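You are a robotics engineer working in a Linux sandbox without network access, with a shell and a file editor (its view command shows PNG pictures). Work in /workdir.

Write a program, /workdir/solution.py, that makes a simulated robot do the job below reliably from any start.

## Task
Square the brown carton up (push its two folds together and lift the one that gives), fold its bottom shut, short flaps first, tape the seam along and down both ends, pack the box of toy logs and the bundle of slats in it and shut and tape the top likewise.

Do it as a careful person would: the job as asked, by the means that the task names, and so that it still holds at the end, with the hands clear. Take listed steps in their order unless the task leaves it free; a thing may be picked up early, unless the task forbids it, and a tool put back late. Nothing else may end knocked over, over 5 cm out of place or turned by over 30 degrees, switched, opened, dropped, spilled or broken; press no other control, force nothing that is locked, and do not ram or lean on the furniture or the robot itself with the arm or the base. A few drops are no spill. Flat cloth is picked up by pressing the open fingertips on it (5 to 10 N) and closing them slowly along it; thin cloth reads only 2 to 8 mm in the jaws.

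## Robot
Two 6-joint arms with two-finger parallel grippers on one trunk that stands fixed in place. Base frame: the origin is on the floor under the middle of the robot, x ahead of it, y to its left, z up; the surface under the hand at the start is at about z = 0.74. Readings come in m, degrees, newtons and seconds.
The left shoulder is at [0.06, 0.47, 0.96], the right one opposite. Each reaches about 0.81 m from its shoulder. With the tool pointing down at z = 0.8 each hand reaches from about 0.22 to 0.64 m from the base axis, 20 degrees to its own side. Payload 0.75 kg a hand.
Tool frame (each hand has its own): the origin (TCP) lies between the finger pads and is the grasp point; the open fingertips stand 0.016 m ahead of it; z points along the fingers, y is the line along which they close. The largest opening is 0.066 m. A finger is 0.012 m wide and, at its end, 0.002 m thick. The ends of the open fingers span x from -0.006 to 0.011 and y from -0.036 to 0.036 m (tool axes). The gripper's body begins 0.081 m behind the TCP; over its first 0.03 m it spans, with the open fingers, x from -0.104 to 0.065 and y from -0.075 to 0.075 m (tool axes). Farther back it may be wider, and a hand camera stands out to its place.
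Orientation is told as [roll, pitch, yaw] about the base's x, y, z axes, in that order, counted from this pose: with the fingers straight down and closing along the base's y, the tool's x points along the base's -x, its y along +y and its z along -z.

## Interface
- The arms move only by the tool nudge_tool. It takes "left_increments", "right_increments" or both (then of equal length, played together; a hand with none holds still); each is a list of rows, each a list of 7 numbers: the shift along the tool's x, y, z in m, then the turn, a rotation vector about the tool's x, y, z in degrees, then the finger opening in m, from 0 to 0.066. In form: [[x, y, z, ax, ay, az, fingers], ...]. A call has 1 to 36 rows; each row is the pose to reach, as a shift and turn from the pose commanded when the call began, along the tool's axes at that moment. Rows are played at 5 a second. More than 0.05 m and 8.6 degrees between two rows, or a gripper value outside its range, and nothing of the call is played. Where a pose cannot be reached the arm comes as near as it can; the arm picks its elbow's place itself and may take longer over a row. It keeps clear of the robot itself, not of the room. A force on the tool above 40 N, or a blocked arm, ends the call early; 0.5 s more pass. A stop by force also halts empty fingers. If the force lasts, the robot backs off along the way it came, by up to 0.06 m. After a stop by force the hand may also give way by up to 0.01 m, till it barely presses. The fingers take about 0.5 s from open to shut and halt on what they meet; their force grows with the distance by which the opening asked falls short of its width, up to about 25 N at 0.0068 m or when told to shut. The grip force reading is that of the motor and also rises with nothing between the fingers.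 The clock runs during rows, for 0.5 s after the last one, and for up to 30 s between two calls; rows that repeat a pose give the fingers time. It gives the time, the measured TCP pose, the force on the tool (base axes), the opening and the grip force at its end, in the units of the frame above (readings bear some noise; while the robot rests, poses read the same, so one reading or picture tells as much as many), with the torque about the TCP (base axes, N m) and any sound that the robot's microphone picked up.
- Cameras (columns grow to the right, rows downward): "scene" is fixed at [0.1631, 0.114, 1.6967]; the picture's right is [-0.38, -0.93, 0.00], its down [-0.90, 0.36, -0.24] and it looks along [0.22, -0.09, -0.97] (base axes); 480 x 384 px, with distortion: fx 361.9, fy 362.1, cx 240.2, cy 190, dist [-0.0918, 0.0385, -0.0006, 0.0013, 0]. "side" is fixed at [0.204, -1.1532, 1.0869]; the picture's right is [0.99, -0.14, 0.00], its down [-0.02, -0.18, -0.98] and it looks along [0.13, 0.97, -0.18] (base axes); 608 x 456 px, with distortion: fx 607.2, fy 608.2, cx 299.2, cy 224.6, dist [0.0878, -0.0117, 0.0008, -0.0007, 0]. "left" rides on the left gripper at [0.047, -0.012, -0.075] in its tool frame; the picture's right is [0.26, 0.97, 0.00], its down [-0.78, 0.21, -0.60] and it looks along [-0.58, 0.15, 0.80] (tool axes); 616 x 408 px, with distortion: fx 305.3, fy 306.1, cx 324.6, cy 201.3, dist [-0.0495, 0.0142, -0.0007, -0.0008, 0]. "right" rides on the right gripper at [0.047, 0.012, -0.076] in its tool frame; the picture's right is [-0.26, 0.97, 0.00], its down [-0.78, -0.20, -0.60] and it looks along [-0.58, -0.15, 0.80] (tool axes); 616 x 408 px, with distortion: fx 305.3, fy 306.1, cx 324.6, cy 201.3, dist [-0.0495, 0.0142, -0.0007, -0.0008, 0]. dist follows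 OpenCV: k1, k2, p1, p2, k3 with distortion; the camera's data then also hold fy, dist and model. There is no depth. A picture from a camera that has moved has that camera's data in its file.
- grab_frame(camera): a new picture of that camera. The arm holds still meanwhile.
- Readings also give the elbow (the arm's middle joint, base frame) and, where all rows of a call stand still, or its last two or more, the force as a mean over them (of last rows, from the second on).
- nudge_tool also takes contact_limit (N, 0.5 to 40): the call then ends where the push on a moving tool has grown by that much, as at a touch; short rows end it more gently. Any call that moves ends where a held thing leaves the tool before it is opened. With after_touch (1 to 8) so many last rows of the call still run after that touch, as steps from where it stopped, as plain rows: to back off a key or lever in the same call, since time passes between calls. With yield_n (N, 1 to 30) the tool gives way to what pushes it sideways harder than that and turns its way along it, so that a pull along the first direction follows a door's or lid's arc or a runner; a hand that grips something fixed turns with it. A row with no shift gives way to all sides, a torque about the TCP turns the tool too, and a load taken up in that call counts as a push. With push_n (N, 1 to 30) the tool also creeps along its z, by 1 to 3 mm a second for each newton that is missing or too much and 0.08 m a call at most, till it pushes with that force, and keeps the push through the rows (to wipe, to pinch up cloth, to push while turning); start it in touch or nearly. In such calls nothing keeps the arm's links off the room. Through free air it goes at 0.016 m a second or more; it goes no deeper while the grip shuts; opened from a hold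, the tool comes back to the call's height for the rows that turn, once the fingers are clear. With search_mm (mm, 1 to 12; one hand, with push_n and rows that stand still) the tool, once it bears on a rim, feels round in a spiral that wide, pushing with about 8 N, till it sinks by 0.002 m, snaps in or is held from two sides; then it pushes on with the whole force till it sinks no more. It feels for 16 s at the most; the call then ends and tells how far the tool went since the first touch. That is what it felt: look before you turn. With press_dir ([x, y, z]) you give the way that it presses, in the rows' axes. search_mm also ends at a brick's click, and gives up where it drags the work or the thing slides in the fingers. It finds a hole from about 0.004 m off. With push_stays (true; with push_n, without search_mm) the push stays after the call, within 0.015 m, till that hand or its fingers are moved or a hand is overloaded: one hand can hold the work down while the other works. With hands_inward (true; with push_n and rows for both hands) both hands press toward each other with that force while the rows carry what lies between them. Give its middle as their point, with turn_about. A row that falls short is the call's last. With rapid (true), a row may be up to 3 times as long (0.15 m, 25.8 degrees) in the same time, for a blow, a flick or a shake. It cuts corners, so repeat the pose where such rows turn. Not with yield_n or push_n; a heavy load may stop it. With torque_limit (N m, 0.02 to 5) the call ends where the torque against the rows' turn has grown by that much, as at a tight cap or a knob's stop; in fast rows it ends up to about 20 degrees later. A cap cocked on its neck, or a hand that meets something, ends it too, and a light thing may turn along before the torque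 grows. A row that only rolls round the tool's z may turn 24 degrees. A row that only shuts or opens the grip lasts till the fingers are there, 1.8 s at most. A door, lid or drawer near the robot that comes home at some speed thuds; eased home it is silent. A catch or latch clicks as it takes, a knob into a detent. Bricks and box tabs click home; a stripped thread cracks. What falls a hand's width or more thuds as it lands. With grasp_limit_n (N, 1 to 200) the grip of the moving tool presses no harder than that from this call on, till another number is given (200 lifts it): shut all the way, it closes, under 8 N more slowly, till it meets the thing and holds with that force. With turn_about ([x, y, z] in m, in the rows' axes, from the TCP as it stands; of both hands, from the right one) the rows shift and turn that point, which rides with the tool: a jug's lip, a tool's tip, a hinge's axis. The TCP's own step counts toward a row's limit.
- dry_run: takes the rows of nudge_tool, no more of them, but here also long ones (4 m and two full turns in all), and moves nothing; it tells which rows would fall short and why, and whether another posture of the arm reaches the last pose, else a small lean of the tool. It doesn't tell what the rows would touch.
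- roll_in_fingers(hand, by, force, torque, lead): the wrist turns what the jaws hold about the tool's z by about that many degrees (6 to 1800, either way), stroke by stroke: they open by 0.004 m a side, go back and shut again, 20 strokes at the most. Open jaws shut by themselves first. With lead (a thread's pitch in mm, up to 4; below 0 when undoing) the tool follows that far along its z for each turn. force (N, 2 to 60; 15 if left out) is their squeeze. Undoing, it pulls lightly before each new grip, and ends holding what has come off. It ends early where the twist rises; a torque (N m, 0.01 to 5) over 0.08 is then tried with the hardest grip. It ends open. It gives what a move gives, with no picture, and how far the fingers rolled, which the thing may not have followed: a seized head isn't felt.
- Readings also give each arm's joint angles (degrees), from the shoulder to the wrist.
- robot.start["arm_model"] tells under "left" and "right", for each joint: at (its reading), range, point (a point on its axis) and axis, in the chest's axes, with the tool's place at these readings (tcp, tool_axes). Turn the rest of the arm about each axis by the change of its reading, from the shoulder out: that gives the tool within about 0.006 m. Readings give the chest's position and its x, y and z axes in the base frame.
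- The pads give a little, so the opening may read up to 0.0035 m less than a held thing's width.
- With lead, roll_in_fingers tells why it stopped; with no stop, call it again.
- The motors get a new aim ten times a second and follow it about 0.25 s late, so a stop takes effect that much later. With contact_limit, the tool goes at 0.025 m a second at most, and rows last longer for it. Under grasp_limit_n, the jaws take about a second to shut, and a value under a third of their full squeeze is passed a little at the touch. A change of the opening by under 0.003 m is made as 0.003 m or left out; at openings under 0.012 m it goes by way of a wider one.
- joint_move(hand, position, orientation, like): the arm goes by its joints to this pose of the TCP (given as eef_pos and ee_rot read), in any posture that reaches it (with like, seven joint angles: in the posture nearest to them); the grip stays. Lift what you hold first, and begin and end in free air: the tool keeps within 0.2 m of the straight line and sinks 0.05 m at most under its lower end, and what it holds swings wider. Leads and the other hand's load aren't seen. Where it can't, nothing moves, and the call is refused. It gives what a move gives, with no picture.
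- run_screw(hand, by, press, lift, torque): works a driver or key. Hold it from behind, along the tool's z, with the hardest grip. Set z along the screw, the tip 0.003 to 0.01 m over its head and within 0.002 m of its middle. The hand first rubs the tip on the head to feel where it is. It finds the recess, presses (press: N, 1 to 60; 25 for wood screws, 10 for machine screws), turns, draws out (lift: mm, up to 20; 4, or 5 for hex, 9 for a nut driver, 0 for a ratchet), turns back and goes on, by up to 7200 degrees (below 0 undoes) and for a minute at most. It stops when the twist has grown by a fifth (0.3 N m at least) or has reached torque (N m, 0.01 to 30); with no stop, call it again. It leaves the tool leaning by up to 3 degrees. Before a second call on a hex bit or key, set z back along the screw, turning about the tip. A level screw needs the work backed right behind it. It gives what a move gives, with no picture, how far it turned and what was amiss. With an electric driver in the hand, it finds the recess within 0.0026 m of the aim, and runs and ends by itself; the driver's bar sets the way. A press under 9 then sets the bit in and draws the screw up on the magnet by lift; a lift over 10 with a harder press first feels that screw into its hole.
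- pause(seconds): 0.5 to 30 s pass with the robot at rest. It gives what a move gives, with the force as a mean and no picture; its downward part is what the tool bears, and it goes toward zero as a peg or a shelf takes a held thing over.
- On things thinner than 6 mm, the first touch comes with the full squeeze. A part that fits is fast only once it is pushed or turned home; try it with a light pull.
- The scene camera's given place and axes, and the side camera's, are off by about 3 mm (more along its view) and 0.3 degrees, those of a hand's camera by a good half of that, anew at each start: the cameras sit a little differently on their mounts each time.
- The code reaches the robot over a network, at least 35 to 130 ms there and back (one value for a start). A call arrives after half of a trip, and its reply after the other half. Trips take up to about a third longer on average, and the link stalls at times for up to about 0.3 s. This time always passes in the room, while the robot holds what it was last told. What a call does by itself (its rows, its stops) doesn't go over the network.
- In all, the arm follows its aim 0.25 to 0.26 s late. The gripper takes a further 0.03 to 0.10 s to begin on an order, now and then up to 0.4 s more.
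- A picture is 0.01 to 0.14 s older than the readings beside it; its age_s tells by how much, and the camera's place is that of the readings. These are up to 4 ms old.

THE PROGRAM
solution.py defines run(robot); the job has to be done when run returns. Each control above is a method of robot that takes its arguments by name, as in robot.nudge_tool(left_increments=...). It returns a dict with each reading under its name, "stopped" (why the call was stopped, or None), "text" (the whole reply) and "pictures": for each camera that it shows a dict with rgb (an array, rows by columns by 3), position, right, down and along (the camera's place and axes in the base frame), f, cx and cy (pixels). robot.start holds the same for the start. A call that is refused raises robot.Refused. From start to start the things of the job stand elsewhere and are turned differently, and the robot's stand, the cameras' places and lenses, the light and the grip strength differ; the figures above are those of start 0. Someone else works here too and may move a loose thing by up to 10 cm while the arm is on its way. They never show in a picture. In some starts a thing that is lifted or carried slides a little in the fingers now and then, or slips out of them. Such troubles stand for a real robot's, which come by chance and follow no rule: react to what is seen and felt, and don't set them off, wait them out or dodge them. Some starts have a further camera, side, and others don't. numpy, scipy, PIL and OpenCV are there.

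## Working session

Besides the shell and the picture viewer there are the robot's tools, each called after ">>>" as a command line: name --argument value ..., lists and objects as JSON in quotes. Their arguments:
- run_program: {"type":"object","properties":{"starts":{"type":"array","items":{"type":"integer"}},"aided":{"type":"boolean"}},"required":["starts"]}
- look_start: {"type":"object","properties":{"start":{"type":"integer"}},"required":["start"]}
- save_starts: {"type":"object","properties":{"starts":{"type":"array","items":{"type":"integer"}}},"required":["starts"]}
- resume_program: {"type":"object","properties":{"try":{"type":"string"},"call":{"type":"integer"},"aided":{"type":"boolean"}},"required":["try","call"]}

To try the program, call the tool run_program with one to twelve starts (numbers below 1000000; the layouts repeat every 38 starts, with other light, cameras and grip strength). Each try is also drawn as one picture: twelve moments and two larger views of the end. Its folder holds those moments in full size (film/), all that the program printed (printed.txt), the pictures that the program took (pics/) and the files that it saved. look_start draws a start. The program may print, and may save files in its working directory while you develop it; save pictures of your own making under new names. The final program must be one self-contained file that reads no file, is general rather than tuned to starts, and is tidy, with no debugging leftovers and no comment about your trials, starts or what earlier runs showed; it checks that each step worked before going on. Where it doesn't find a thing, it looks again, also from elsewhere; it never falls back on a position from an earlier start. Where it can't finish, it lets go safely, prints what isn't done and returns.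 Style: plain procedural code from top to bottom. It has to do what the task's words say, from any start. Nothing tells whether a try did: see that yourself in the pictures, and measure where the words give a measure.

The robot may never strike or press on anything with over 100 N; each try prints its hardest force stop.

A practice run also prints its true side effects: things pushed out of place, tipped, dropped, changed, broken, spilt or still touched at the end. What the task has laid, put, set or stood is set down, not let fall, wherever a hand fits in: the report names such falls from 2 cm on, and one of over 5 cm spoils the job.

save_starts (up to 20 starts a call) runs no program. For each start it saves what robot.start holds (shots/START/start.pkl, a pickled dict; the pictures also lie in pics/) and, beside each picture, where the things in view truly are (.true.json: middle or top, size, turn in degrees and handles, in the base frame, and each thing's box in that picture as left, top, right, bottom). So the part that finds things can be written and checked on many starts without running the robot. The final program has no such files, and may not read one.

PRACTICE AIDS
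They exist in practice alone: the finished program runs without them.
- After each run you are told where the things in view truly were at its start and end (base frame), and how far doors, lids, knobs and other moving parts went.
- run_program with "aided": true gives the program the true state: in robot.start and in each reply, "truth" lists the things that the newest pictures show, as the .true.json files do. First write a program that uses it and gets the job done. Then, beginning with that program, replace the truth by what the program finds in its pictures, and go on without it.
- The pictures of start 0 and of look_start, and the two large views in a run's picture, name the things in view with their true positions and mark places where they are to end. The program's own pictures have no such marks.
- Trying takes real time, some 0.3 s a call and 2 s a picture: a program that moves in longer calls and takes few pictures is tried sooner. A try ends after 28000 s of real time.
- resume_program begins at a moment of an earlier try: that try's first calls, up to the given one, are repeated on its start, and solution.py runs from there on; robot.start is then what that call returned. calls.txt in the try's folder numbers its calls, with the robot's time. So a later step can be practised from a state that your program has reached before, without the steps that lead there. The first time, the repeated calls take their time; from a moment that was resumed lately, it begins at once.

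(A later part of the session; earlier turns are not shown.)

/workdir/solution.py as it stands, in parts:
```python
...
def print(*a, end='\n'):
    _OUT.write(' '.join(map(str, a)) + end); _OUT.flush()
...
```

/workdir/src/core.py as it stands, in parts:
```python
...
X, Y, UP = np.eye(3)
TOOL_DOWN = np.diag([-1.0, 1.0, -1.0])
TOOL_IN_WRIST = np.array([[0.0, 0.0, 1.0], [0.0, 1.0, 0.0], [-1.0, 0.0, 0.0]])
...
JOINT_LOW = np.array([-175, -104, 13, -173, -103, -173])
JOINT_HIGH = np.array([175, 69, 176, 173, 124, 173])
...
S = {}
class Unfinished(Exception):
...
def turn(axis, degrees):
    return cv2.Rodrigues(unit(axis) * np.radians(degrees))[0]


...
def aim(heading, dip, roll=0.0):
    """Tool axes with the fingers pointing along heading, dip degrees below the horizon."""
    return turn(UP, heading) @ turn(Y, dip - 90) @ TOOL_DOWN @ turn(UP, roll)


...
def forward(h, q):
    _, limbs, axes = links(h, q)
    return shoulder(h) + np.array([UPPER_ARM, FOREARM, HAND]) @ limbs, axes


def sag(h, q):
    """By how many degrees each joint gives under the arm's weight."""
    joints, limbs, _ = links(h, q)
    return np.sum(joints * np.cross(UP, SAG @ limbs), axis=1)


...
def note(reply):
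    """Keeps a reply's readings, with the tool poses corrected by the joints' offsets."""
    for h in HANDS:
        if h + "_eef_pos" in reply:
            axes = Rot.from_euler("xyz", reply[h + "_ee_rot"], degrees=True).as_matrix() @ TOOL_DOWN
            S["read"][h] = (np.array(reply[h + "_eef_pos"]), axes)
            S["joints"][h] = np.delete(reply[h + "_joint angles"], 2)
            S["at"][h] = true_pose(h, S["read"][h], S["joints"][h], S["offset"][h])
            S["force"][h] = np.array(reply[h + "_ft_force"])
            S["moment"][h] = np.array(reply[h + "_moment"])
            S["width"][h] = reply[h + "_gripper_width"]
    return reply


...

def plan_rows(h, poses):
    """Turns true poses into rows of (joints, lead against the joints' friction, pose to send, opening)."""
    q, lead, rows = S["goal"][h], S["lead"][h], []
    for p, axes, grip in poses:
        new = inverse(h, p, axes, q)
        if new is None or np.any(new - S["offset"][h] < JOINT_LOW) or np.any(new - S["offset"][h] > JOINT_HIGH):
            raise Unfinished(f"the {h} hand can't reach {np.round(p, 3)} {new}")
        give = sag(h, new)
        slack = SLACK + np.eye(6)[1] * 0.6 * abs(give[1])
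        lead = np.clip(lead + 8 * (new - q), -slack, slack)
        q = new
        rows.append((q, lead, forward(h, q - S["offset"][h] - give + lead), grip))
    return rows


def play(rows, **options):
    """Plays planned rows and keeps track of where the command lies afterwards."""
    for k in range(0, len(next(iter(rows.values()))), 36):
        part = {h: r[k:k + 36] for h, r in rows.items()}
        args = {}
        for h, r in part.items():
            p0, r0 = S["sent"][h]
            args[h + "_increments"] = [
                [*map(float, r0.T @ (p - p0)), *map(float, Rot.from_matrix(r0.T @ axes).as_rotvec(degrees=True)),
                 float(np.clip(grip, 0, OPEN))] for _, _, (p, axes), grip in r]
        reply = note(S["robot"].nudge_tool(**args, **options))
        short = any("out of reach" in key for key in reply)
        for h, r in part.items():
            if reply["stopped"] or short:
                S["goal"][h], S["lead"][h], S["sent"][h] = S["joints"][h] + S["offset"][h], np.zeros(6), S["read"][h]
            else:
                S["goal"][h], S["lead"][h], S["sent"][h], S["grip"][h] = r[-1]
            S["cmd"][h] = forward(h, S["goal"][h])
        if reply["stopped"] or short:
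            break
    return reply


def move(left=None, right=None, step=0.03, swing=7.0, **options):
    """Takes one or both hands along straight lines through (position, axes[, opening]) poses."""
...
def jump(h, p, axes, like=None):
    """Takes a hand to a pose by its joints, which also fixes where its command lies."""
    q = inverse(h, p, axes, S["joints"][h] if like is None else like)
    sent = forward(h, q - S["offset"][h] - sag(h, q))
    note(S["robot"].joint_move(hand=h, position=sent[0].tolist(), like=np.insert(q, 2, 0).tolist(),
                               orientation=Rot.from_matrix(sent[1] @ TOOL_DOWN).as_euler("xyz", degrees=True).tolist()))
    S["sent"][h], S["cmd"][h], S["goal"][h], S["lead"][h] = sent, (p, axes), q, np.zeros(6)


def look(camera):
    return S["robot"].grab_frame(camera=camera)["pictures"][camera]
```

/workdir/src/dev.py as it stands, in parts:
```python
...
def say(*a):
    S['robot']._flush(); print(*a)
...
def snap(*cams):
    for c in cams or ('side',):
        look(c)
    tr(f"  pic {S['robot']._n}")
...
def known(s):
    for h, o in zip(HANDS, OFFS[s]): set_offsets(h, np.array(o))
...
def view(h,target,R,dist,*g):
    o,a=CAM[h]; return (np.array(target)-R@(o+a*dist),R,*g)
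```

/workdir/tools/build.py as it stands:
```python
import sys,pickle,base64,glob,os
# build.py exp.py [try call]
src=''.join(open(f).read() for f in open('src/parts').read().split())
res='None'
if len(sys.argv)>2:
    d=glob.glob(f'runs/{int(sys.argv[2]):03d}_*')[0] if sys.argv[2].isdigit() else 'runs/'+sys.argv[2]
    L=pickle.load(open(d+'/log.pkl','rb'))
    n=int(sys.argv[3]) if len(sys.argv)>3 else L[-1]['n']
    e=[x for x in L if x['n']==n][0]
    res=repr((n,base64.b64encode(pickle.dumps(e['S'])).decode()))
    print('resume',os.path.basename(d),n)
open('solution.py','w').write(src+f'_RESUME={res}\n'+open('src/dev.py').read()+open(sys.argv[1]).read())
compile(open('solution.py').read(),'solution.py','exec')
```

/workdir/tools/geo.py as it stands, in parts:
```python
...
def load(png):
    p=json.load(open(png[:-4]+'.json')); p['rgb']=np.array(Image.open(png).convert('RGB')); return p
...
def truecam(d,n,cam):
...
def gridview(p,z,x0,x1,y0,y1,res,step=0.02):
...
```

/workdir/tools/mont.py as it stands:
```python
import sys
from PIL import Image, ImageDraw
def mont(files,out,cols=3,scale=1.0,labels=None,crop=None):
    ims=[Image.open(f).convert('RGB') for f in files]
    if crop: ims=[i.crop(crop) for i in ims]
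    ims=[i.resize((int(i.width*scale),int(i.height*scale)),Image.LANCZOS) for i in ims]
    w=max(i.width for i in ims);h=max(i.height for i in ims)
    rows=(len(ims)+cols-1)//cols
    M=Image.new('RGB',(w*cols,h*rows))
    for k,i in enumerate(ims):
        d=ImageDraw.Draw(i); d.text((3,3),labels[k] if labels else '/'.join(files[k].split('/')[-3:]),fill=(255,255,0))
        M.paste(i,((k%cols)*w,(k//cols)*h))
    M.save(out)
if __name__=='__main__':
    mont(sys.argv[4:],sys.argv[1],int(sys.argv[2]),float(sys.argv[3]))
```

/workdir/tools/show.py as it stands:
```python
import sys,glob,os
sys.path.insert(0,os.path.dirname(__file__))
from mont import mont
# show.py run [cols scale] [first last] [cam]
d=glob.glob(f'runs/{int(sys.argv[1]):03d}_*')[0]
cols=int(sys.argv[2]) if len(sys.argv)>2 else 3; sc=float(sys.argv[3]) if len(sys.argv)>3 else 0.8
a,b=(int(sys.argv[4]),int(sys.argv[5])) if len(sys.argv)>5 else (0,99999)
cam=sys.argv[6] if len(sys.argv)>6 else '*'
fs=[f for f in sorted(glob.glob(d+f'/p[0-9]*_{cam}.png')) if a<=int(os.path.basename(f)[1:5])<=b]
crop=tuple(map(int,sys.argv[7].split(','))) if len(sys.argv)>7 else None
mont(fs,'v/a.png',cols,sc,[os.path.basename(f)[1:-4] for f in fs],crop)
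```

```bash
cd /workdir; cat runs/015*/log.txt | sed 's/Bb=.*Bw/Bw/; s/| pe gun.*//'; python3 tools/show.py 15 3 0.9
```

```text
#1 t2 | r [422 -358 977] e[2 2 -3] a0.7 F[10 4 2] w66.1
#2 t4 | r [444 -337 947] e[-1 0 1] a0.4 F[-12 -3 -2] w66.1
  pic 3 Bw=178 Lw=2 Rw=2 | carton [0.437, -0.01, 0.742] y-90.0 t0 
#4 t5 | r [536 -349 874] e[-1 -1 1] a0.2 F[-15 -2 -1] w66.1
  pic 5 Bw=178 Lw=2 Rw=2 | carton [0.437, -0.01, 0.742] y-90.0 t0 
#6 t8 | r [517 -438 825] e[-1 -1 -1] a0.3 F[11 -1 -3] w66.1
  pic 7 Bw=178 Lw=2 Rw=2 | carton [0.437, -0.01, 0.742] y-90.0 t0 
#8 t11 | r [373 -357 878] e[1 -1 0] a0.4 F[-9 -2 0] w66.1
  pic 9 Bw=178 Lw=2 | carton [0.437, -0.01, 0.742] y-90.0 t0 
#10 t13 | l [449 99 994] e[-1 -1 14] a1.4 F[2 -2 4] w66.1
Traceback (most recent call last):
  File "solution.py", line 283, in run
    experiment()
    ~~~~~~~~~~^^
  File "solution.py", line 307, in experiment
    move(left=view('left',t,R,d),right=(np.array([0.3,-0.5,1.0]),aim(0,90)),step=0.04); snap('left')
    ~~~~^^^^^^^^^^^^^^^^^^^^^^^^^^^^^^^^^^^^^^^^^^^^^^^^^^^^^^^^^^^^^^^^^^^^^^^^^^^^^^
  File "solution.py", line 187, in move
    return play({h: plan_rows(h, poses[h]) for h in paths}, **options)
                    ~~~~~~~~~^^^^^^^^^^^^^
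  File "solution.py", line 141, in plan_rows
    raise Unfinished(f"the {h} hand can't reach {np.round(p, 3)} {new}")
<run_path>.Unfinished: the left hand can't reach [ 0.438 -0.141  0.878] None
```

View /workdir/v/a.png

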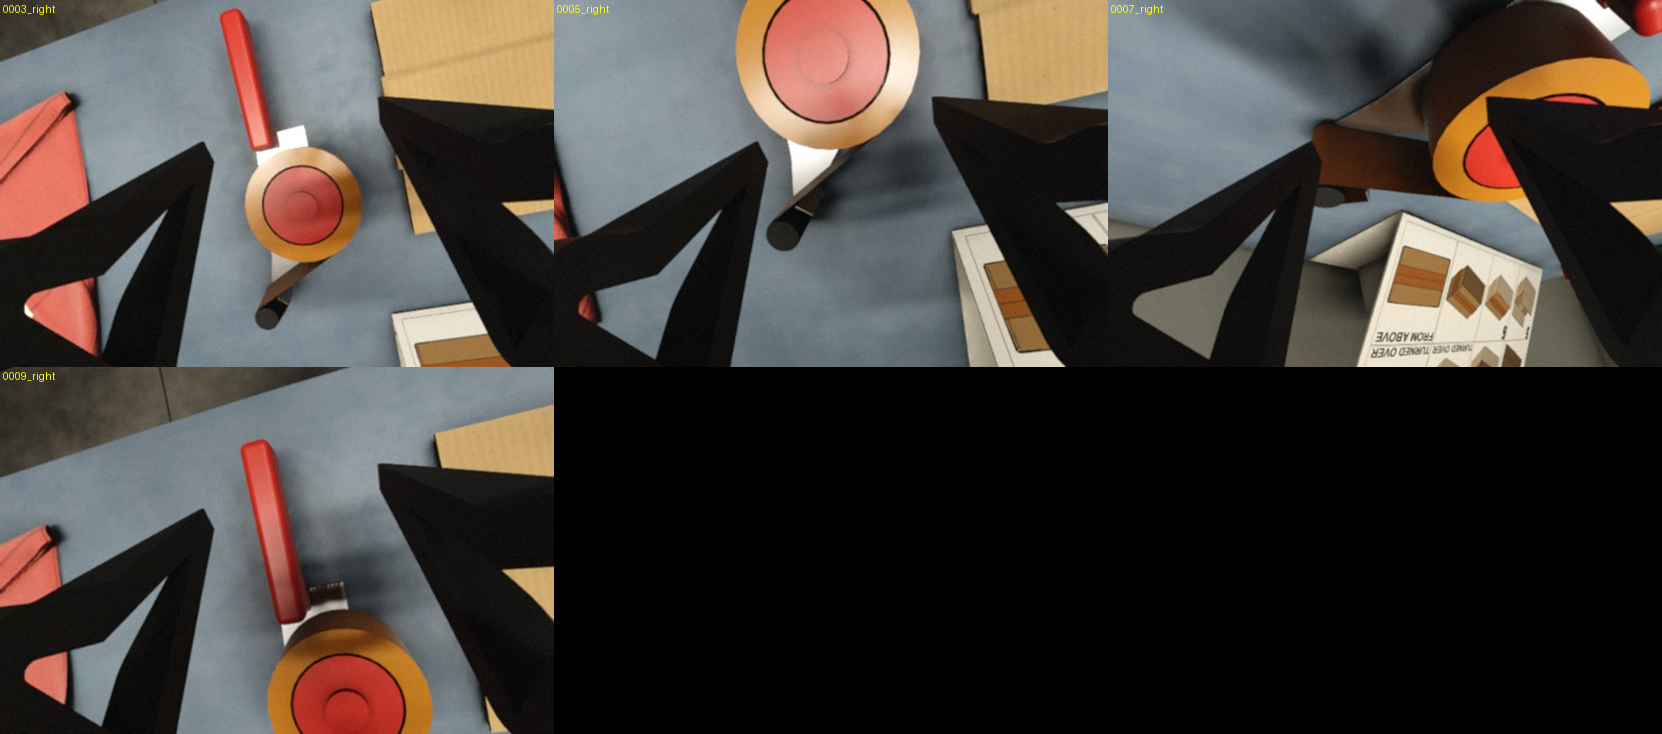

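```bash
cd /workdir; python3 - <<'E'
import sys;sys.path.insert(0,'tools')
from geo import *
a=gridview(truecam(15,3,'right'),0.794,0.29,0.63,-0.45,-0.29,0.0004)
b=gridview(truecam(15,5,'right'),0.794,0.46,0.63,-0.43,-0.33,0.0002,0.01)
c=gridview(truecam(15,9,'right'),0.779,0.29,0.46,-0.42,-0.32,0.0002,0.01)
h=min(len(a),len(b),len(c))
Image.fromarray(np.hstack([a[:h],b[:h],c[:h]])).save('v/a.png')
E
```

```text
(no output)
```

View /workdir/v/a.png

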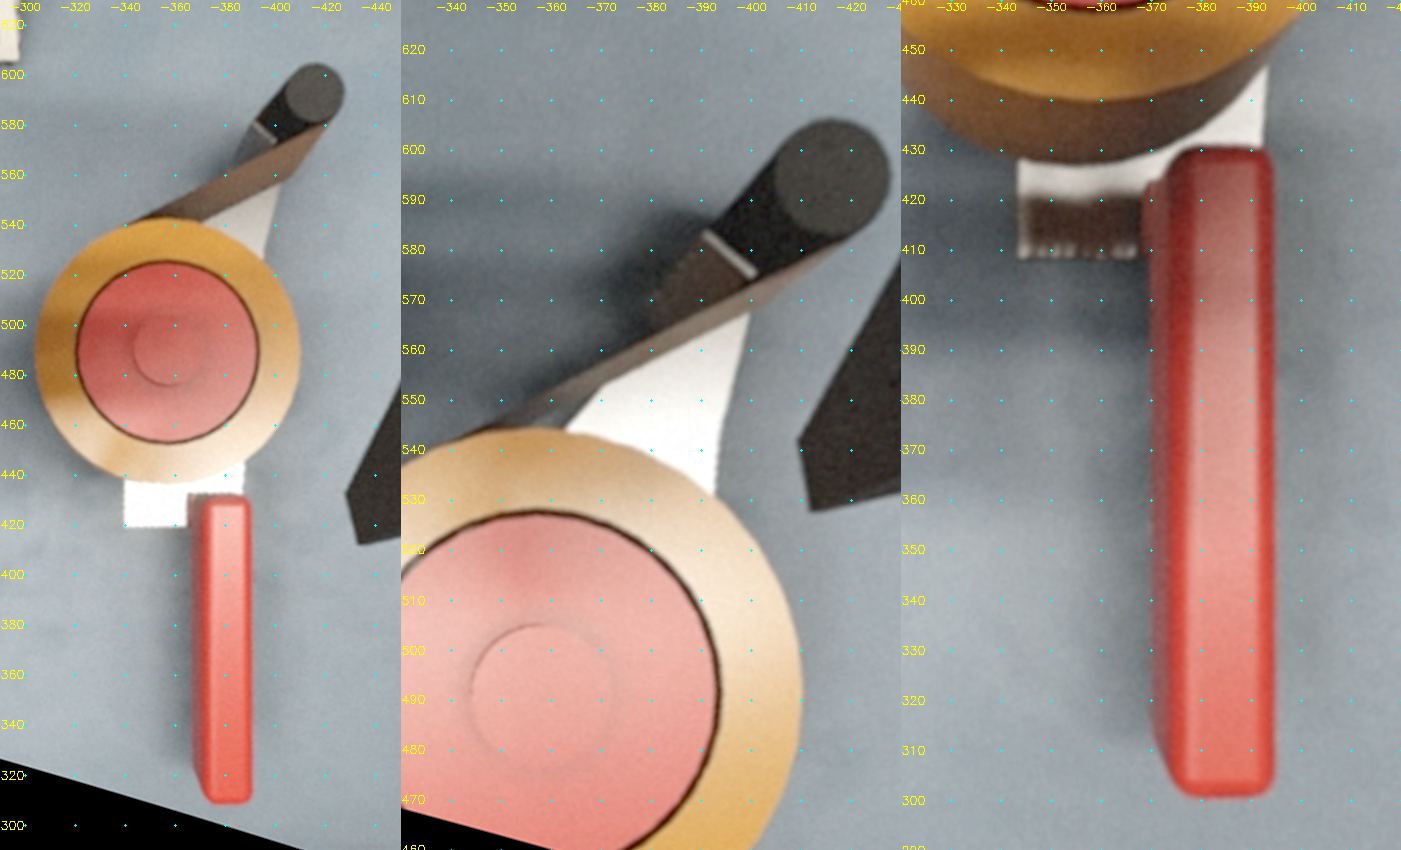

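```bash
cd /workdir; cat > exp/e12.py <<'E'
def experiment():
    known(2)
    R=aim(0,42); p=np.array([0.356,-0.383,0.764])
    jump('right',p+UP*0.15,aim(0,60))
    move(right=[(p+UP*0.06,R),(p,R)],step=0.012); snap('right','side')
    move(right=[(p,R,0.0)]*3); say(S['robot']._pend,) if 0 else None
    snap('right')
    move(right=(p+UP*0.03,R),step=0.005); snap('side')
    move(right=(p+UP*0.15,R),step=0.01); snap('side','right')
    note(S['robot'].pause(seconds=3)); snap('side')
    G=turn(UP,55); move(right=(np.array([0.30,-0.2,0.95]),G@R),step=0.02,swing=4); snap('side')
    nose=S['at']['right'][0]+S['at']['right'][1]@R.T@(np.array([0.585,-0.405,0.769])-p)
    say(nose,S['moment'])
    jump('left',*view('left',nose,aim(-45,110),0.2)[:2]); snap('left')
    for Rv in (aim(-45,70),aim(-60,35),aim(-20,35)):
        move(left=view('left',nose,Rv,0.2),step=0.04); snap('left')
E
python3 tools/build.py exp/e12.py
```

```text
(no output)
```

>>> run_program --starts '[2]' --aided true

```text
start 2: the program ran to its end; ended at 3 s after 1 calls; force stops 0; side effects: none; picture: runs/016_start2/film.png
truly, at the start (base frame, m): brown carton middle [0.437, -0.01, 0.742], turned -90.0 degrees; box of toy logs middle [0.446, 0.238, 0.761], turned 2.0 degrees; brown carton inside top [0.397, -0.01, 0.813], turned -90.0 degrees; bundle of slats middle [0.542, 0.18, 0.755], turned 0.0 degrees; brown carton front bottom flap middle [0.356, -0.01, 0.742], turned to 0.0 degrees (shut 90.0, open 0.0); brown carton left bottom flap middle [0.36, 0.025, 0.748], turned to 0.0 degrees (shut 90.0, open 0.0); brown carton back bottom flap middle [0.356, -0.15, 0.751], turned to 0.0 degrees (shut 90.0, open 0.0); brown carton left wall middle [0.437, 0.025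, 0.748], turned to 2.0 degrees (shut 90.0, open 0.0); brown carton back wall middle [0.437, -0.15, 0.751], turned to 178.0 degrees (shut 90.0, open 0.0); brown carton left top flap middle [0.514, 0.025, 0.748], turned to 0.0 degrees (shut 90.0, open 0.0); brown carton front top flap middle [0.518, -0.01, 0.742], turned to 0.0 degrees (shut 90.0, open 0.0); brown carton back top flap middle [0.518, -0.15, 0.751], turned to 0.0 degrees (shut 90.0, open 0.0); red tape gun middle [0.456, -0.364, 0.769], turned 0.0 degrees; carton leaflet middle [0.741, -0.08, 0.873], turned -90.0 degrees
truly, at the end (base frame, m): brown carton middle [0.437, -0.01, 0.742], turned -90.0 degrees; box of toy logs middle [0.446, 0.238, 0.761], turned 2.0 degrees; brown carton inside top [0.397, -0.01, 0.813], turned -90.0 degrees; bundle of slats middle [0.542, 0.18, 0.755], turned 0.0 degrees; red tape gun middle [0.456, -0.364, 0.769], turned 0.0 degrees; brown carton right wall middle [0.437, -0.185, 0.744], turned to 2.0 degrees (shut 90.0, open 0.0); brown carton back bottom flap middle [0.356, -0.15, 0.751], turned to 0.0 degrees (shut 90.0, open 0.0); brown carton back wall middle [0.437, -0.15, 0.751], turned to 178.0 degrees (shut 90.0, open 0.0); brown carton right top flap middle [0.515, -0.185, 0.744], turned to -0.0 degrees (shut 90.0, open 0.0); brown carton back top flap middle [0.518, -0.15, 0.751], turned to 0.0 degrees (shut 90.0, open 0.0); brown carton left bottom flap middle [0.36, 0.025, 0.748], turned to 0.0 degrees (shut 90.0, open 0.0); brown carton left wall middle [0.437, 0.025, 0.748], turned to 2.0 degrees (shut 90.0, open 0.0); brown carton front bottom flap middle [0.356, -0.01, 0.742], turned to 0.0 degrees (shut 90.0, open 0.0); brown carton left top flap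 middle [0.514, 0.025, 0.748], turned to 0.0 degrees (shut 90.0, open 0.0); brown carton front top flap middle [0.518, -0.01, 0.742], turned to 0.0 degrees (shut 90.0, open 0.0)
truly, parts that move: brown carton front bottom flap turns from 90 (shut) to 0 (open) degrees: 0 at the start, 0 to 0 on the way, 0 at the end; brown carton left bottom flap turns from 90 (shut) to 0 (open) degrees: 0 at the start, 0 to 0 on the way, 0 at the end; brown carton back bottom flap turns from 90 (shut) to 0 (open) degrees: 0 at the start, 0 to 0 on the way, 0 at the end; brown carton left wall turns from 90 (shut) to 0 (open) degrees: 2 at the start, 2 to 2 on the way, 2 at the end; brown carton back wall turns from 90 (shut) to 0 (open) degrees: 178 at the start, 178 to 178 on the way, 178 at the end; brown carton left top flap turns from 90 (shut) to 0 (open) degrees: 0 at the start, 0 to 0 on the way, 0 at the end; brown carton front top flap turns from 90 (shut) to 0 (open) degrees: 0 at the start, 0 to 0 on the way, 0 at the end; brown carton back top flap turns from 90 (shut) to 0 (open) degrees: 0 at the start, 0 to 0 on the way, 0 at the end
```

```bash
cd /workdir; cat runs/016*/log.txt | sed 's/Bb=.*| pe gun/gun/'; python3 tools/show.py 16 4 0.7
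```

```text
#1 t2 | r [358 -381 912] e[2 2 -2] a0.8 F[8 4 0] w66.1
Traceback (most recent call last):
  File "solution.py", line 283, in run
    experiment()
    ~~~~~~~~~~^^
  File "solution.py", line 304, in experiment
    move(right=[(p+UP*0.06,R),(p,R)],step=0.012); snap('right','side')
    ~~~~^^^^^^^^^^^^^^^^^^^^^^^^^^^^^^^^^^^^^^^^
  File "solution.py", line 187, in move
    return play({h: plan_rows(h, poses[h]) for h in paths}, **options)
                    ~~~~~~~~~^^^^^^^^^^^^^
  File "solution.py", line 141, in plan_rows
    raise Unfinished(f"the {h} hand can't reach {np.round(p, 3)} {new}")
<run_path>.Unfinished: the right hand can't reach [ 0.356 -0.383  0.812] [  30.5174   11.9272  158.2791 -143.8762   39.8005  172.2449]
Traceback (most recent call last):
  File "/workdir/tools/show.py", line 11, in <module>
    mont(fs,'v/a.png',cols,sc,[os.path.basename(f)[1:-4] for f in fs],crop)
    ~~~~^^^^^^^^^^^^^^^^^^^^^^^^^^^^^^^^^^^^^^^^^^^^^^^^^^^^^^^^^^^^^^^^^^^
  File "/workdir/tools/mont.py", line 7, in mont
    w=max(i.width for i in ims);h=max(i.height for i in ims)
ValueError: max() iterable argument is empty
```

View /workdir/v/a.png

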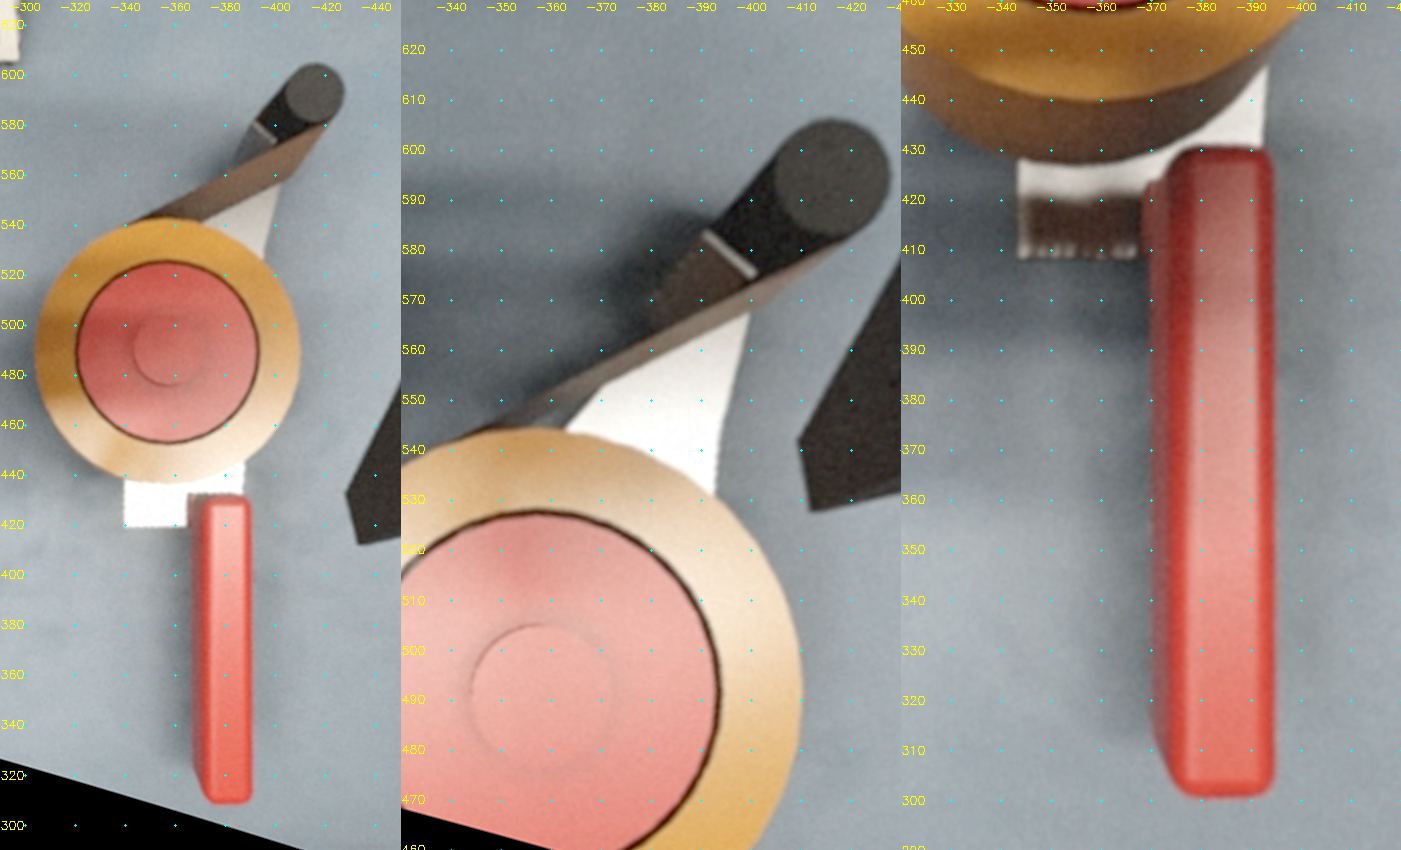

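```bash
cd /workdir; cat > tools/fake.py <<'E'
import sys,os,pickle,numpy as np
from scipy.spatial.transform import Rotation as Rot
src=open('solution.py').read(); st=pickle.load(open(f'shots/{sys.argv[1] if len(sys.argv)>1 else 2}/start.pkl','rb'))
os.makedirs('/tmp/fake',exist_ok=True); os.chdir('/tmp/fake'); G={}; exec(compile(src,'solution.py','exec'),G); S=G['S']
class F:
    Refused=Exception; start=st; t=0; rng={}
    def rep(s,**new):
        r=dict(time_s=s.t,stopped=None,text='')
        for h in G['HANDS']:
            if h in new:
                q=new[h][0]; q=q+G['sag'](h,q); w=new[h][1]
                s.rng.setdefault(h,[]).append(q)
            else: q=S['joints'][h]; w=S['width'][h]
            p,R=G['forward'](h,q)
            r.update({h+'_eef_pos':p,h+'_ee_rot':Rot.from_matrix(R@G['TOOL_DOWN']).as_euler('xyz',degrees=True),h+'_joint angles':np.insert(q,2,0),h+'_ft_force':np.zeros(3),h+'_moment':np.zeros(3),h+'_gripper_width':w,h+'_grasp_force':0})
        return r
    def nudge_tool(s,**k):
        new={}
        for h in G['HANDS']:
            if h+'_increments' in k:
                p,R=S['sent'][h]; q=S['joints'][h]; last=np.zeros(7); rows=np.array(k[h+'_increments'])
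                for r in rows:
                    if np.linalg.norm(r[:3]-last[:3])>0.05 or (Rot.from_rotvec(last[3:6],degrees=True).inv()*Rot.from_rotvec(r[3:6],degrees=True)).magnitude()>np.radians(8.6): print('ROW TOO LONG',h,r-last)
                    last=r; n=G['inverse'](h,p+R@r[:3],R@Rot.from_rotvec(r[3:6],degrees=True).as_matrix(),q)
                    if np.abs(n-q).max()>25: print('FAST JOINT',h,S['robot']._n,np.round(q),np.round(n))
                    q=n
                new[h]=(q,r[6])
        s.t+=0.2*len(rows)+0.6; return s.rep(**new)
    def joint_move(s,hand,position,orientation,like):
        s.t+=2; return s.rep(**{hand:(G['inverse'](hand,np.array(position),Rot.from_euler('xyz',orientation,degrees=True).as_matrix()@G['TOOL_DOWN'],np.delete(like,2)),S['width'][hand])})
    def pause(s,seconds): s.t+=seconds; return s.rep()
    def grab_frame(s,camera): return dict(pictures={camera:st['pictures'].get(camera,st['pictures']['scene'])})
f=F(); G['run'](f); t=open('log.txt').read()
print('fake time %.0f'%f.t, t[t.index('Traceback'):][-700:] if 'Traceback' in t else 'ok')
for h,q in f.rng.items(): print(h,np.min(q,0).round(),np.max(q,0).round())
E
sed -i 's/q = inverse(h, p, axes, S\["joints"\]\[h\] if like is None else like)/q = inverse(h, p, axes, np.zeros(6) if like is None else like)/' src/core.py
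sed -i "s/jump('right',p+UP\*0.15,aim(0,60))/jump('right',p+UP*0.12,R)/" exp/e12.py
python3 tools/build.py exp/e12.py; python3 tools/fake.py
```

```text
fake time 14 ast):
  File "solution.py", line 283, in run
    experiment()
    ~~~~~~~~~~^^
  File "solution.py", line 310, in experiment
    G=turn(UP,55); move(right=(np.array([0.30,-0.2,0.95]),G@R),step=0.02,swing=4); snap('side')
                   ~~~~^^^^^^^^^^^^^^^^^^^^^^^^^^^^^^^^^^^^^^^^^^^^^^^^^^^^^^^^^^
  File "solution.py", line 187, in move
    return play({h: plan_rows(h, poses[h]) for h in paths}, **options)
                    ~~~~~~~~~^^^^^^^^^^^^^
  File "solution.py", line 141, in plan_rows
    raise Unfinished(f"the {h} hand can't reach {np.round(p, 3)} {new}")
Unfinished: the right hand can't reach [ 0.312 -0.239  0.942] [  41.9233  -18.9492  147.5622  195.7921   -3.5271 -196.6276]


right [ 29. -19. 153.  33. -52. -68.] [ 29.  29. 158.  95. -22.   4.]
```

```bash
cd /workdir; sed -i "s/move(right=(np.array(\[0.30,-0.2,0.95\]),G@R),step=0.02,swing=4)/jump('right',np.array([0.33,-0.2,1.0]),G@R)/" exp/e12.py; python3 tools/build.py exp/e12.py; python3 tools/fake.py
```

```text
fake time 16 Traceback (most recent call last):
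  File "solution.py", line 283, in run
    experiment()
    ~~~~~~~~~~^^
  File "solution.py", line 313, in experiment
    jump('left',*view('left',nose,aim(-45,110),0.2)[:2]); snap('left')
    ~~~~^^^^^^^^^^^^^^^^^^^^^^^^^^^^^^^^^^^^^^^^^^^^^^^^
  File "solution.py", line 207, in jump
    sent = forward(h, q - S["offset"][h] - sag(h, q))
                      ~~^~~~~~~~~~~~~~~~
TypeError: unsupported operand type(s) for -: 'NoneType' and 'float'


right [ 29. -19. 133.  33. -52. -68.] [ 38.  29. 158.  95.  21.   4.]
```

```bash
cd /workdir; python3 - <<'E'
s=open('exp/e12.py').read()
s=s.replace("np.array([0.33,-0.2,1.0])","np.array([0.36,-0.2,0.95])")
s=s[:s.index("    jump('left',*view")]+'''    for Rv in (aim(-70,80),aim(-70,50),aim(-30,35),aim(-100,35)):
        jump('left',*view('left',nose,Rv,0.19)[:2]); snap('left')
'''
open('exp/e12.py','w').write(s)
E
python3 tools/build.py exp/e12.py; python3 tools/fake.py
```

```text
fake time 16 Traceback (most recent call last):
  File "solution.py", line 283, in run
    experiment()
    ~~~~~~~~~~^^
  File "solution.py", line 314, in experiment
    jump('left',*view('left',nose,Rv,0.19)[:2]); snap('left')
    ~~~~^^^^^^^^^^^^^^^^^^^^^^^^^^^^^^^^^^^^^^^
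  File "solution.py", line 207, in jump
    sent = forward(h, q - S["offset"][h] - sag(h, q))
                      ~~^~~~~~~~~~~~~~~~
TypeError: unsupported operand type(s) for -: 'NoneType' and 'float'


right [ 29. -19. 134.  33. -52. -79.] [ 33.  29. 158.  95.  17.   4.]
```

```bash
cd /workdir; sed -i "s/for Rv in (aim(-70,80),aim(-70,50),aim(-30,35),aim(-100,35)):/for Rv in (aim(-70,65),aim(-70,35),aim(-20,40),aim(-95,45)):/; s/np.array(\[0.36,-0.2,0.95\])/np.array([0.34,-0.15,0.92])/" exp/e12.py; python3 - <<'E'
s=open('src/core.py').read()
s=s.replace('''    sent = forward(h, q - S["offset"][h] - sag(h, q))''','''    if not within(h, q):
        raise Unfinished(f"the {h} hand can't reach {np.round(p, 3)}")
    sent = forward(h, q - S["offset"][h] - sag(h, q))''')
s=s.replace('''        if new is None or np.any(new - S["offset"][h] < JOINT_LOW) or np.any(new - S["offset"][h] > JOINT_HIGH):''','''        if not within(h, new):''')
s=s.replace('''def plan_rows(''','''def within(h, q):
    return q is not None and np.all(JOINT_LOW < q - S["offset"][h]) and np.all(q - S["offset"][h] < JOINT_HIGH)


def plan_rows(''')
open('src/core.py','w').write(s)
E
python3 tools/build.py exp/e12.py; python3 tools/fake.py | tail -4
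```

```text
fake time 24 ok
right [ 29. -19. 133. -77. -52. -68.] [ 44.  29. 158.  95.  -7.  76.]
left [ 25.  19.  82. -93. -30. -95.] [ 63.  30. 111.  50.  60.  90.]
```

>>> run_program --starts '[2]' --aided true

```text
start 2: the program ran to its end; ended at 16 s after 14 calls; force stops 0; side effects: tape gun is still touched; picture: runs/017_start2/film.png
truly, at the start (base frame, m): brown carton middle [0.437, -0.01, 0.742], turned -90.0 degrees; box of toy logs middle [0.446, 0.238, 0.761], turned 2.0 degrees; brown carton inside top [0.397, -0.01, 0.813], turned -90.0 degrees; bundle of slats middle [0.542, 0.18, 0.755], turned 0.0 degrees; brown carton front bottom flap middle [0.356, -0.01, 0.742], turned to 0.0 degrees (shut 90.0, open 0.0); brown carton left bottom flap middle [0.36, 0.025, 0.748], turned to 0.0 degrees (shut 90.0, open 0.0); brown carton back bottom flap middle [0.356, -0.15, 0.751], turned to 0.0 degrees (shut 90.0, open 0.0); brown carton left wall middle [0.437, 0.025, 0.748], turned to 2.0 degrees (shut 90.0, open 0.0); brown carton back wall middle [0.437, -0.15, 0.751], turned to 178.0 degrees (shut 90.0, open 0.0); brown carton left top flap middle [0.514, 0.025, 0.748], turned to 0.0 degrees (shut 90.0, open 0.0); brown carton front top flap middle [0.518, -0.01, 0.742], turned to 0.0 degrees (shut 90.0, open 0.0); brown carton back top flap middle [0.518, -0.15, 0.751], turned to 0.0 degrees (shut 90.0, open 0.0); red tape gun middle [0.456, -0.364, 0.769], turned 0.0 degrees; carton leaflet middle [0.741, -0.08, 0.873], turned -90.0 degrees
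truly, at the end (base frame, m): brown carton middle [0.437, -0.01, 0.742], turned -90.0 degrees; box of toy logs middle [0.446, 0.238, 0.761], turned 2.0 degrees; brown carton inside top [0.397, -0.01, 0.813], turned -90.0 degrees; bundle of slats middle [0.542, 0.18, 0.755], turned 0.0 degrees; red tape gun middle [0.444, -0.362, 0.853], turned 0.0 degrees; brown carton back bottom flap middle [0.356, -0.15, 0.751], turned to 0.0 degrees (shut 90.0, open 0.0); brown carton back wall middle [0.437, -0.15, 0.751], turned to 178.0 degrees (shut 90.0, open 0.0); brown carton right top flap middle [0.515, -0.185, 0.744], turned to -0.0 degrees (shut 90.0, open 0.0); brown carton back top flap middle [0.518, -0.15, 0.751], turned to 0.0 degrees (shut 90.0, open 0.0); brown carton left bottom flap middle [0.36, 0.025, 0.748], turned to 0.0 degrees (shut 90.0, open 0.0); brown carton left wall middle [0.437, 0.025, 0.748], turned to 2.0 degrees (shut 90.0, open 0.0); brown carton front bottom flap middle [0.356, -0.01, 0.742], turned to 0.0 degrees (shut 90.0, open 0.0); brown carton left top flap middle [0.514, 0.025, 0.748], turned to 0.0 degrees (shut 90.0, open 0.0); brown carton front top flap middle [0.518, -0.01, 0.742], turned to 0.0 degrees (shut 90.0, open 0.0)
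truly, parts that move: brown carton front bottom flap turns from 90 (shut) to 0 (open) degrees: 0 at the start, 0 to 0 on the way, 0 at the end; brown carton left bottom flap turns from 90 (shut) to 0 (open) degrees: 0 at the start, 0 to 0 on the way, 0 at the end; brown carton back bottom flap turns from 90 (shut) to 0 (open) degrees: 0 at the start, 0 to 0 on the way, 0 at the end; brown carton left wall turns from 90 (shut) to 0 (open) degrees: 2 at the start, 2 to 2 on the way, 2 at the end; brown carton back wall turns from 90 (shut) to 0 (open) degrees: 178 at the start, 178 to 178 on the way, 178 at the end; brown carton left top flap turns from 90 (shut) to 0 (open) degrees: 0 at the start, 0 to 0 on the way, 0 at the end; brown carton front top flap turns from 90 (shut) to 0 (open) degrees: 0 at the start, 0 to 0 on the way, 0 at the end; brown carton back top flap turns from 90 (shut) to 0 (open) degrees: 0 at the start, 0 to 0 on the way, 0 at the end
```

```bash
cd /workdir; cat runs/017*/log.txt | sed 's/Bb=.*| pe gun/gun/'; python3 tools/show.py 17 4 0.7
```

```text
#1 t3 | r [357 -381 881] e[1 2 -3] a0.5 F[7 4 -3] w66.1
#2 t6 | r [354 -384 765] e[-2 -1 1] a0.1 F[-2 -2 7] w66.1
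  pic 4 gun [0.456, -0.364, 0.769] y0.0 t0 
#5 t7 | r [355 -383 764] e[-1 0 0] a0.4 F[-4 0 6] w21.8
  pic 6 gun [0.456, -0.364, 0.769] y0.0 t0 
#7 t9 | r [352 -386 789] e[-4 -3 -5] a1.2 F[5  2 -14] w21.8
  pic 8 gun [0.453, -0.364, 0.783] y0.0 t6 
#9 t12 | r [355 -384 909] e[-1 -1 -5] a1.1 F[0 2 -8] w21.8
  pic 11 gun [0.443, -0.363, 0.852] y0.0 t38 
#12 t16 | l [356 219 1057] e[0 0 0] a0.2 F[0 1 0] w66.1 | r [356 -383 911] e[0 0 -3] a0.8 F[3 0 -7] w21.8
  pic 13 gun [0.444, -0.362, 0.853] y0.0 t39 
Traceback (most recent call last):
  File "solution.py", line 289, in run
    experiment()
    ~~~~~~~~~~^^
  File "solution.py", line 316, in experiment
    G=turn(UP,55); jump('right',np.array([0.34,-0.15,0.92]),G@R); snap('side')
                   ~~~~^^^^^^^^^^^^^^^^^^^^^^^^^^^^^^^^^^^^^^^^^
  File "solution.py", line 214, in jump
    note(S["robot"].joint_move(hand=h, position=sent[0].tolist(), like=np.insert(q, 2, 0).tolist(),
         ~~~~~~~~~~~~~~~~~~~~~^^^^^^^^^^^^^^^^^^^^^^^^^^^^^^^^^^^^^^^^^^^^^^^^^^^^^^^^^^^^^^^^^^^^^
  File "solution.py", line 257, in f
    r = getattr(s._r, name)(**kw)
Refused: it found no way there; nothing moved
```

View /workdir/v/a.png

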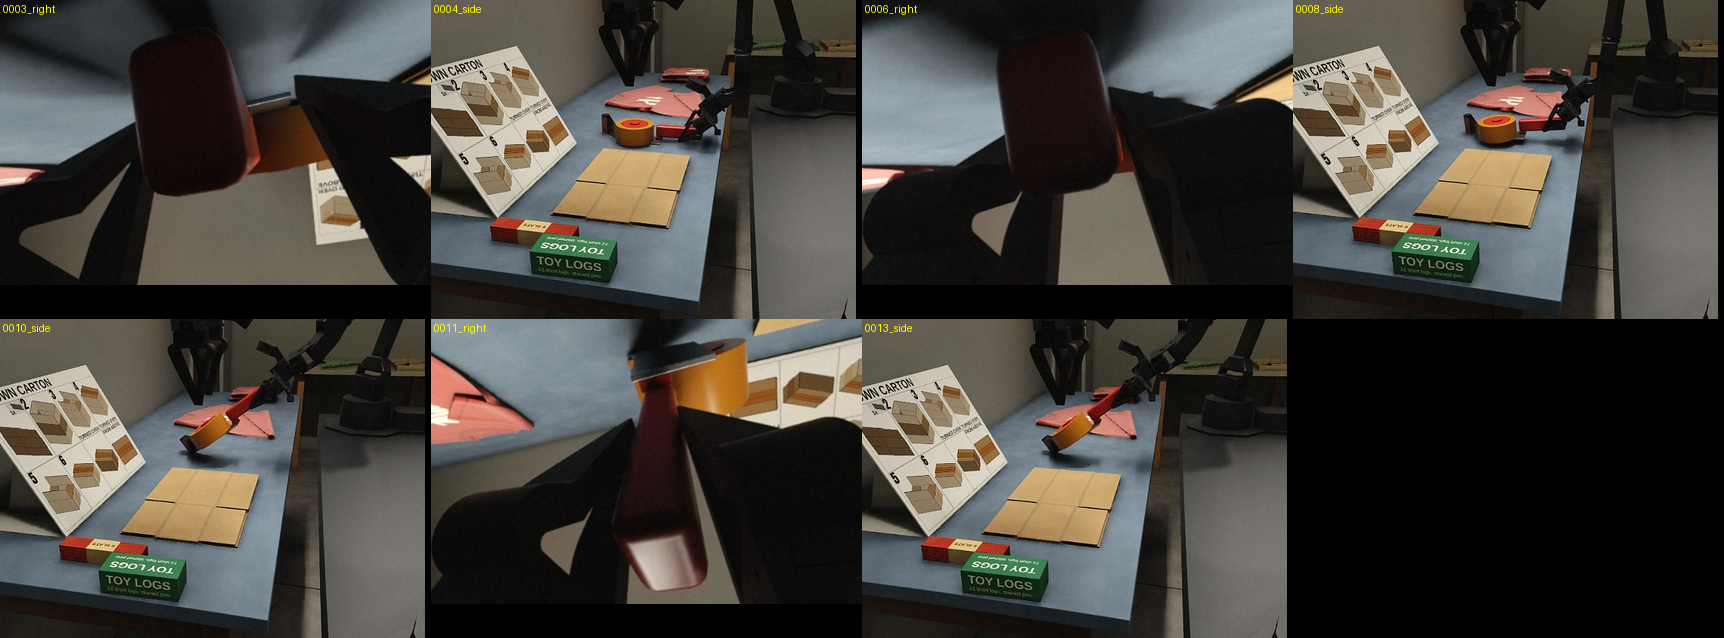

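```bash
cd /workdir; cat > exp/e13.py <<'E'
def experiment():
    known(2)
    R=aim(0,90); p=np.array([0.362,-0.383,0.767]); n=np.array([0.606,-0.383,0.741])
    jump('right',p+UP*0.12,R)
    move(right=(p,R),step=0.012)
    move(right=[(p,R,0.0)]*3)
    for t,d in ((15,85),(30,75),(45,65),(55,58),(62,62),(70,70),(80,80),(90,90)):
        move(right=(n+turn(Y,t)@(p-n)-X*max(0,t-45)*0.003,aim(0,d)),step=0.008); snap('side')
    move(right=(S['cmd']['right'][0]+UP*0.05,None),step=0.01); snap('side','right')
    p=np.array([0.42,-0.15,1.07]); move(right=(p,aim(0,90)),step=0.02); snap('side')
    nose=p-UP*0.2
    for Rv in (aim(-70,35),aim(-30,35),aim(-110,35)):
        jump('left',*view('left',nose,Rv,0.2)[:2]); snap('left')
E
python3 tools/build.py exp/e13.py; python3 tools/fake.py | tail -4
```

```text
fake time 29 ok
right [ 10.  -5.  49. -12.  31.  12.] [ 41.  28. 129.   4. 104.  43.]
left [ 39.  34.  54. -71. -12. -99.] [77. 56. 96. 60. 63. 95.]
```

>>> run_program --starts '[2]' --aided true

```text
start 2: the program ran to its end; ended at 33 s after 30 calls; force stops 0; side effects: tape gun is still touched; picture: runs/018_start2/film.png
truly, at the start (base frame, m): brown carton middle [0.437, -0.01, 0.742], turned -90.0 degrees; box of toy logs middle [0.446, 0.238, 0.761], turned 2.0 degrees; brown carton inside top [0.397, -0.01, 0.813], turned -90.0 degrees; bundle of slats middle [0.542, 0.18, 0.755], turned 0.0 degrees; brown carton front bottom flap middle [0.356, -0.01, 0.742], turned to 0.0 degrees (shut 90.0, open 0.0); brown carton left bottom flap middle [0.36, 0.025, 0.748], turned to 0.0 degrees (shut 90.0, open 0.0); brown carton back bottom flap middle [0.356, -0.15, 0.751], turned to 0.0 degrees (shut 90.0, open 0.0); brown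 carton left wall middle [0.437, 0.025, 0.748], turned to 2.0 degrees (shut 90.0, open 0.0); brown carton back wall middle [0.437, -0.15, 0.751], turned to 178.0 degrees (shut 90.0, open 0.0); brown carton left top flap middle [0.514, 0.025, 0.748], turned to 0.0 degrees (shut 90.0, open 0.0); brown carton front top flap middle [0.518, -0.01, 0.742], turned to 0.0 degrees (shut 90.0, open 0.0); brown carton back top flap middle [0.518, -0.15, 0.751], turned to 0.0 degrees (shut 90.0, open 0.0); red tape gun middle [0.456, -0.364, 0.769], turned 0.0 degrees; carton leaflet middle [0.741, -0.08, 0.873], turned -90.0 degrees
truly, at the end (base frame, m): brown carton middle [0.437, -0.01, 0.742], turned -90.0 degrees; box of toy logs middle [0.446, 0.238, 0.761], turned 2.0 degrees; brown carton inside top [0.397, -0.01, 0.813], turned -90.0 degrees; bundle of slats middle [0.542, 0.18, 0.755], turned 0.0 degrees; red tape gun middle [0.455, -0.128, 0.962], turned -5.0 degrees; brown carton left wall middle [0.437, 0.025, 0.748], turned to 2.0 degrees (shut 90.0, open 0.0); brown carton front top flap middle [0.518, -0.01, 0.742], turned to 0.0 degrees (shut 90.0, open 0.0); brown carton left top flap middle [0.514, 0.025, 0.748], turned to 0.0 degrees (shut 90.0, open 0.0); brown carton front bottom flap middle [0.356, -0.01, 0.742], turned to 0.0 degrees (shut 90.0, open 0.0); brown carton left bottom flap middle [0.36, 0.025, 0.748], turned to 0.0 degrees (shut 90.0, open 0.0); brown carton back wall middle [0.437, -0.15, 0.751], turned to 178.0 degrees (shut 90.0, open 0.0); brown carton back top flap middle [0.518, -0.15, 0.751], turned to 0.0 degrees (shut 90.0, open 0.0); brown carton back bottom flap middle [0.356, -0.15, 0.751], turned to 0.0 degrees (shut 90.0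, open 0.0); carton leaflet middle [0.741, -0.08, 0.873], turned -90.0 degrees
truly, parts that move: brown carton front bottom flap turns from 90 (shut) to 0 (open) degrees: 0 at the start, 0 to 0 on the way, 0 at the end; brown carton left bottom flap turns from 90 (shut) to 0 (open) degrees: 0 at the start, 0 to 0 on the way, 0 at the end; brown carton back bottom flap turns from 90 (shut) to 0 (open) degrees: 0 at the start, 0 to 0 on the way, 0 at the end; brown carton left wall turns from 90 (shut) to 0 (open) degrees: 2 at the start, 2 to 2 on the way, 2 at the end; brown carton back wall turns from 90 (shut) to 0 (open) degrees: 178 at the start, 178 to 178 on the way, 178 at the end; brown carton left top flap turns from 90 (shut) to 0 (open) degrees: 0 at the start, 0 to 0 on the way, 0 at the end; brown carton front top flap turns from 90 (shut) to 0 (open) degrees: 0 at the start, 0 to 0 on the way, 0 at the end; brown carton back top flap turns from 90 (shut) to 0 (open) degrees: 0 at the start, 0 to 0 on the way, 0 at the end
```

```bash
cd /workdir; cat runs/018*/log.txt | sed 's/Bb=.*| pe gun/gun/' | tail -32; python3 tools/show.py 18 3 0.9 16 99
```

```text
#1 t2 | r [364 -382 884] e[2 1 -3] a0.7 F[9 3 -1] w66.1
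#2 t5 | r [360 -383 768] e[-2 0 1] a0.2 F[3 1 4] w66.1
#3 t6 | r [360 -383 767] e[-2 0 0] a0.2 F[2 2 7] w21.8
#4 t9 | r [374 -384 825] e[-3 -1 -4] a1.1 F[0  0 -11] w21.8
  pic 5 gun [0.47, -0.363, 0.802] y0.0 t14 
#6 t11 | r [405 -384 881] e[-3 -1 -4] a1.3 F[-1 0 -9] w21.8
  pic 7 gun [0.498, -0.363, 0.834] y0.0 t28 
#8 t14 | r [450 -384 925] e[-2 -1 -7] a1.0 F[1 0 -9] w21.8
  pic 9 gun [0.534, -0.363, 0.858] y-1.0 t42 
#10 t15 | r [456 -384 949] e[-1 -1 -6] a1.1 F[11 3 -4] w22.0
  pic 11 gun [0.533, -0.363, 0.87] y-1.0 t50 
#12 t16 | r [462 -385 965] e[-1 -2 -4] a0.9 F[-9 -2 -7] w21.8
  pic 13 gun [0.529, -0.365, 0.878] y-2.0 t57 
#14 t17 | r [472 -384 978] e[0 -1 -1] a0.6 F[-7 -2 -4] w21.8
  pic 15 gun [0.528, -0.364, 0.884] y-2.0 t64 
#16 t18 | r [485 -384 986] e[0 -1 1] a0.6 F[-9 -1 -3] w21.8
  pic 17 gun [0.53, -0.364, 0.888] y-3.0 t69 
#18 t20 | r [498 -384 988] e[1 -1 3] a0.7 F[-11 -2  0] w21.8
  pic 19 gun [0.539, -0.365, 0.889] y-4.0 t71 
#20 t21 | r [496 -384 1029] e[-1 -1 -6] a0.7 F[-1  0 -10] w21.8
  pic 22 gun [0.532, -0.363, 0.927] y-3.0 t74 
#23 t25 | r [420 -149 1065] e[0 1 -5] a0.9 F[-12 -11 -12] w21.8
  pic 24 gun [0.455, -0.129, 0.962] y-5.0 t74 
#25 t28 | l [370 -56 877] e[5 -3 15] a1.7 F[1 -2 3] w66.1
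  pic 26 gun [0.455, -0.128, 0.962] y-5.0 t74 
#27 t30 | l [317 -111 873] e[0 0 10] a0.9 F[-2 11 3] w66.1
  pic 28 gun [0.455, -0.128, 0.962] y-5.0 t74 
#29 t33 | l [441 -42 873] e[0 -1 11] a0.8 F[-13 10  1] w66.1
  pic 30 gun [0.455, -0.128, 0.962] y-5.0 t74 
```

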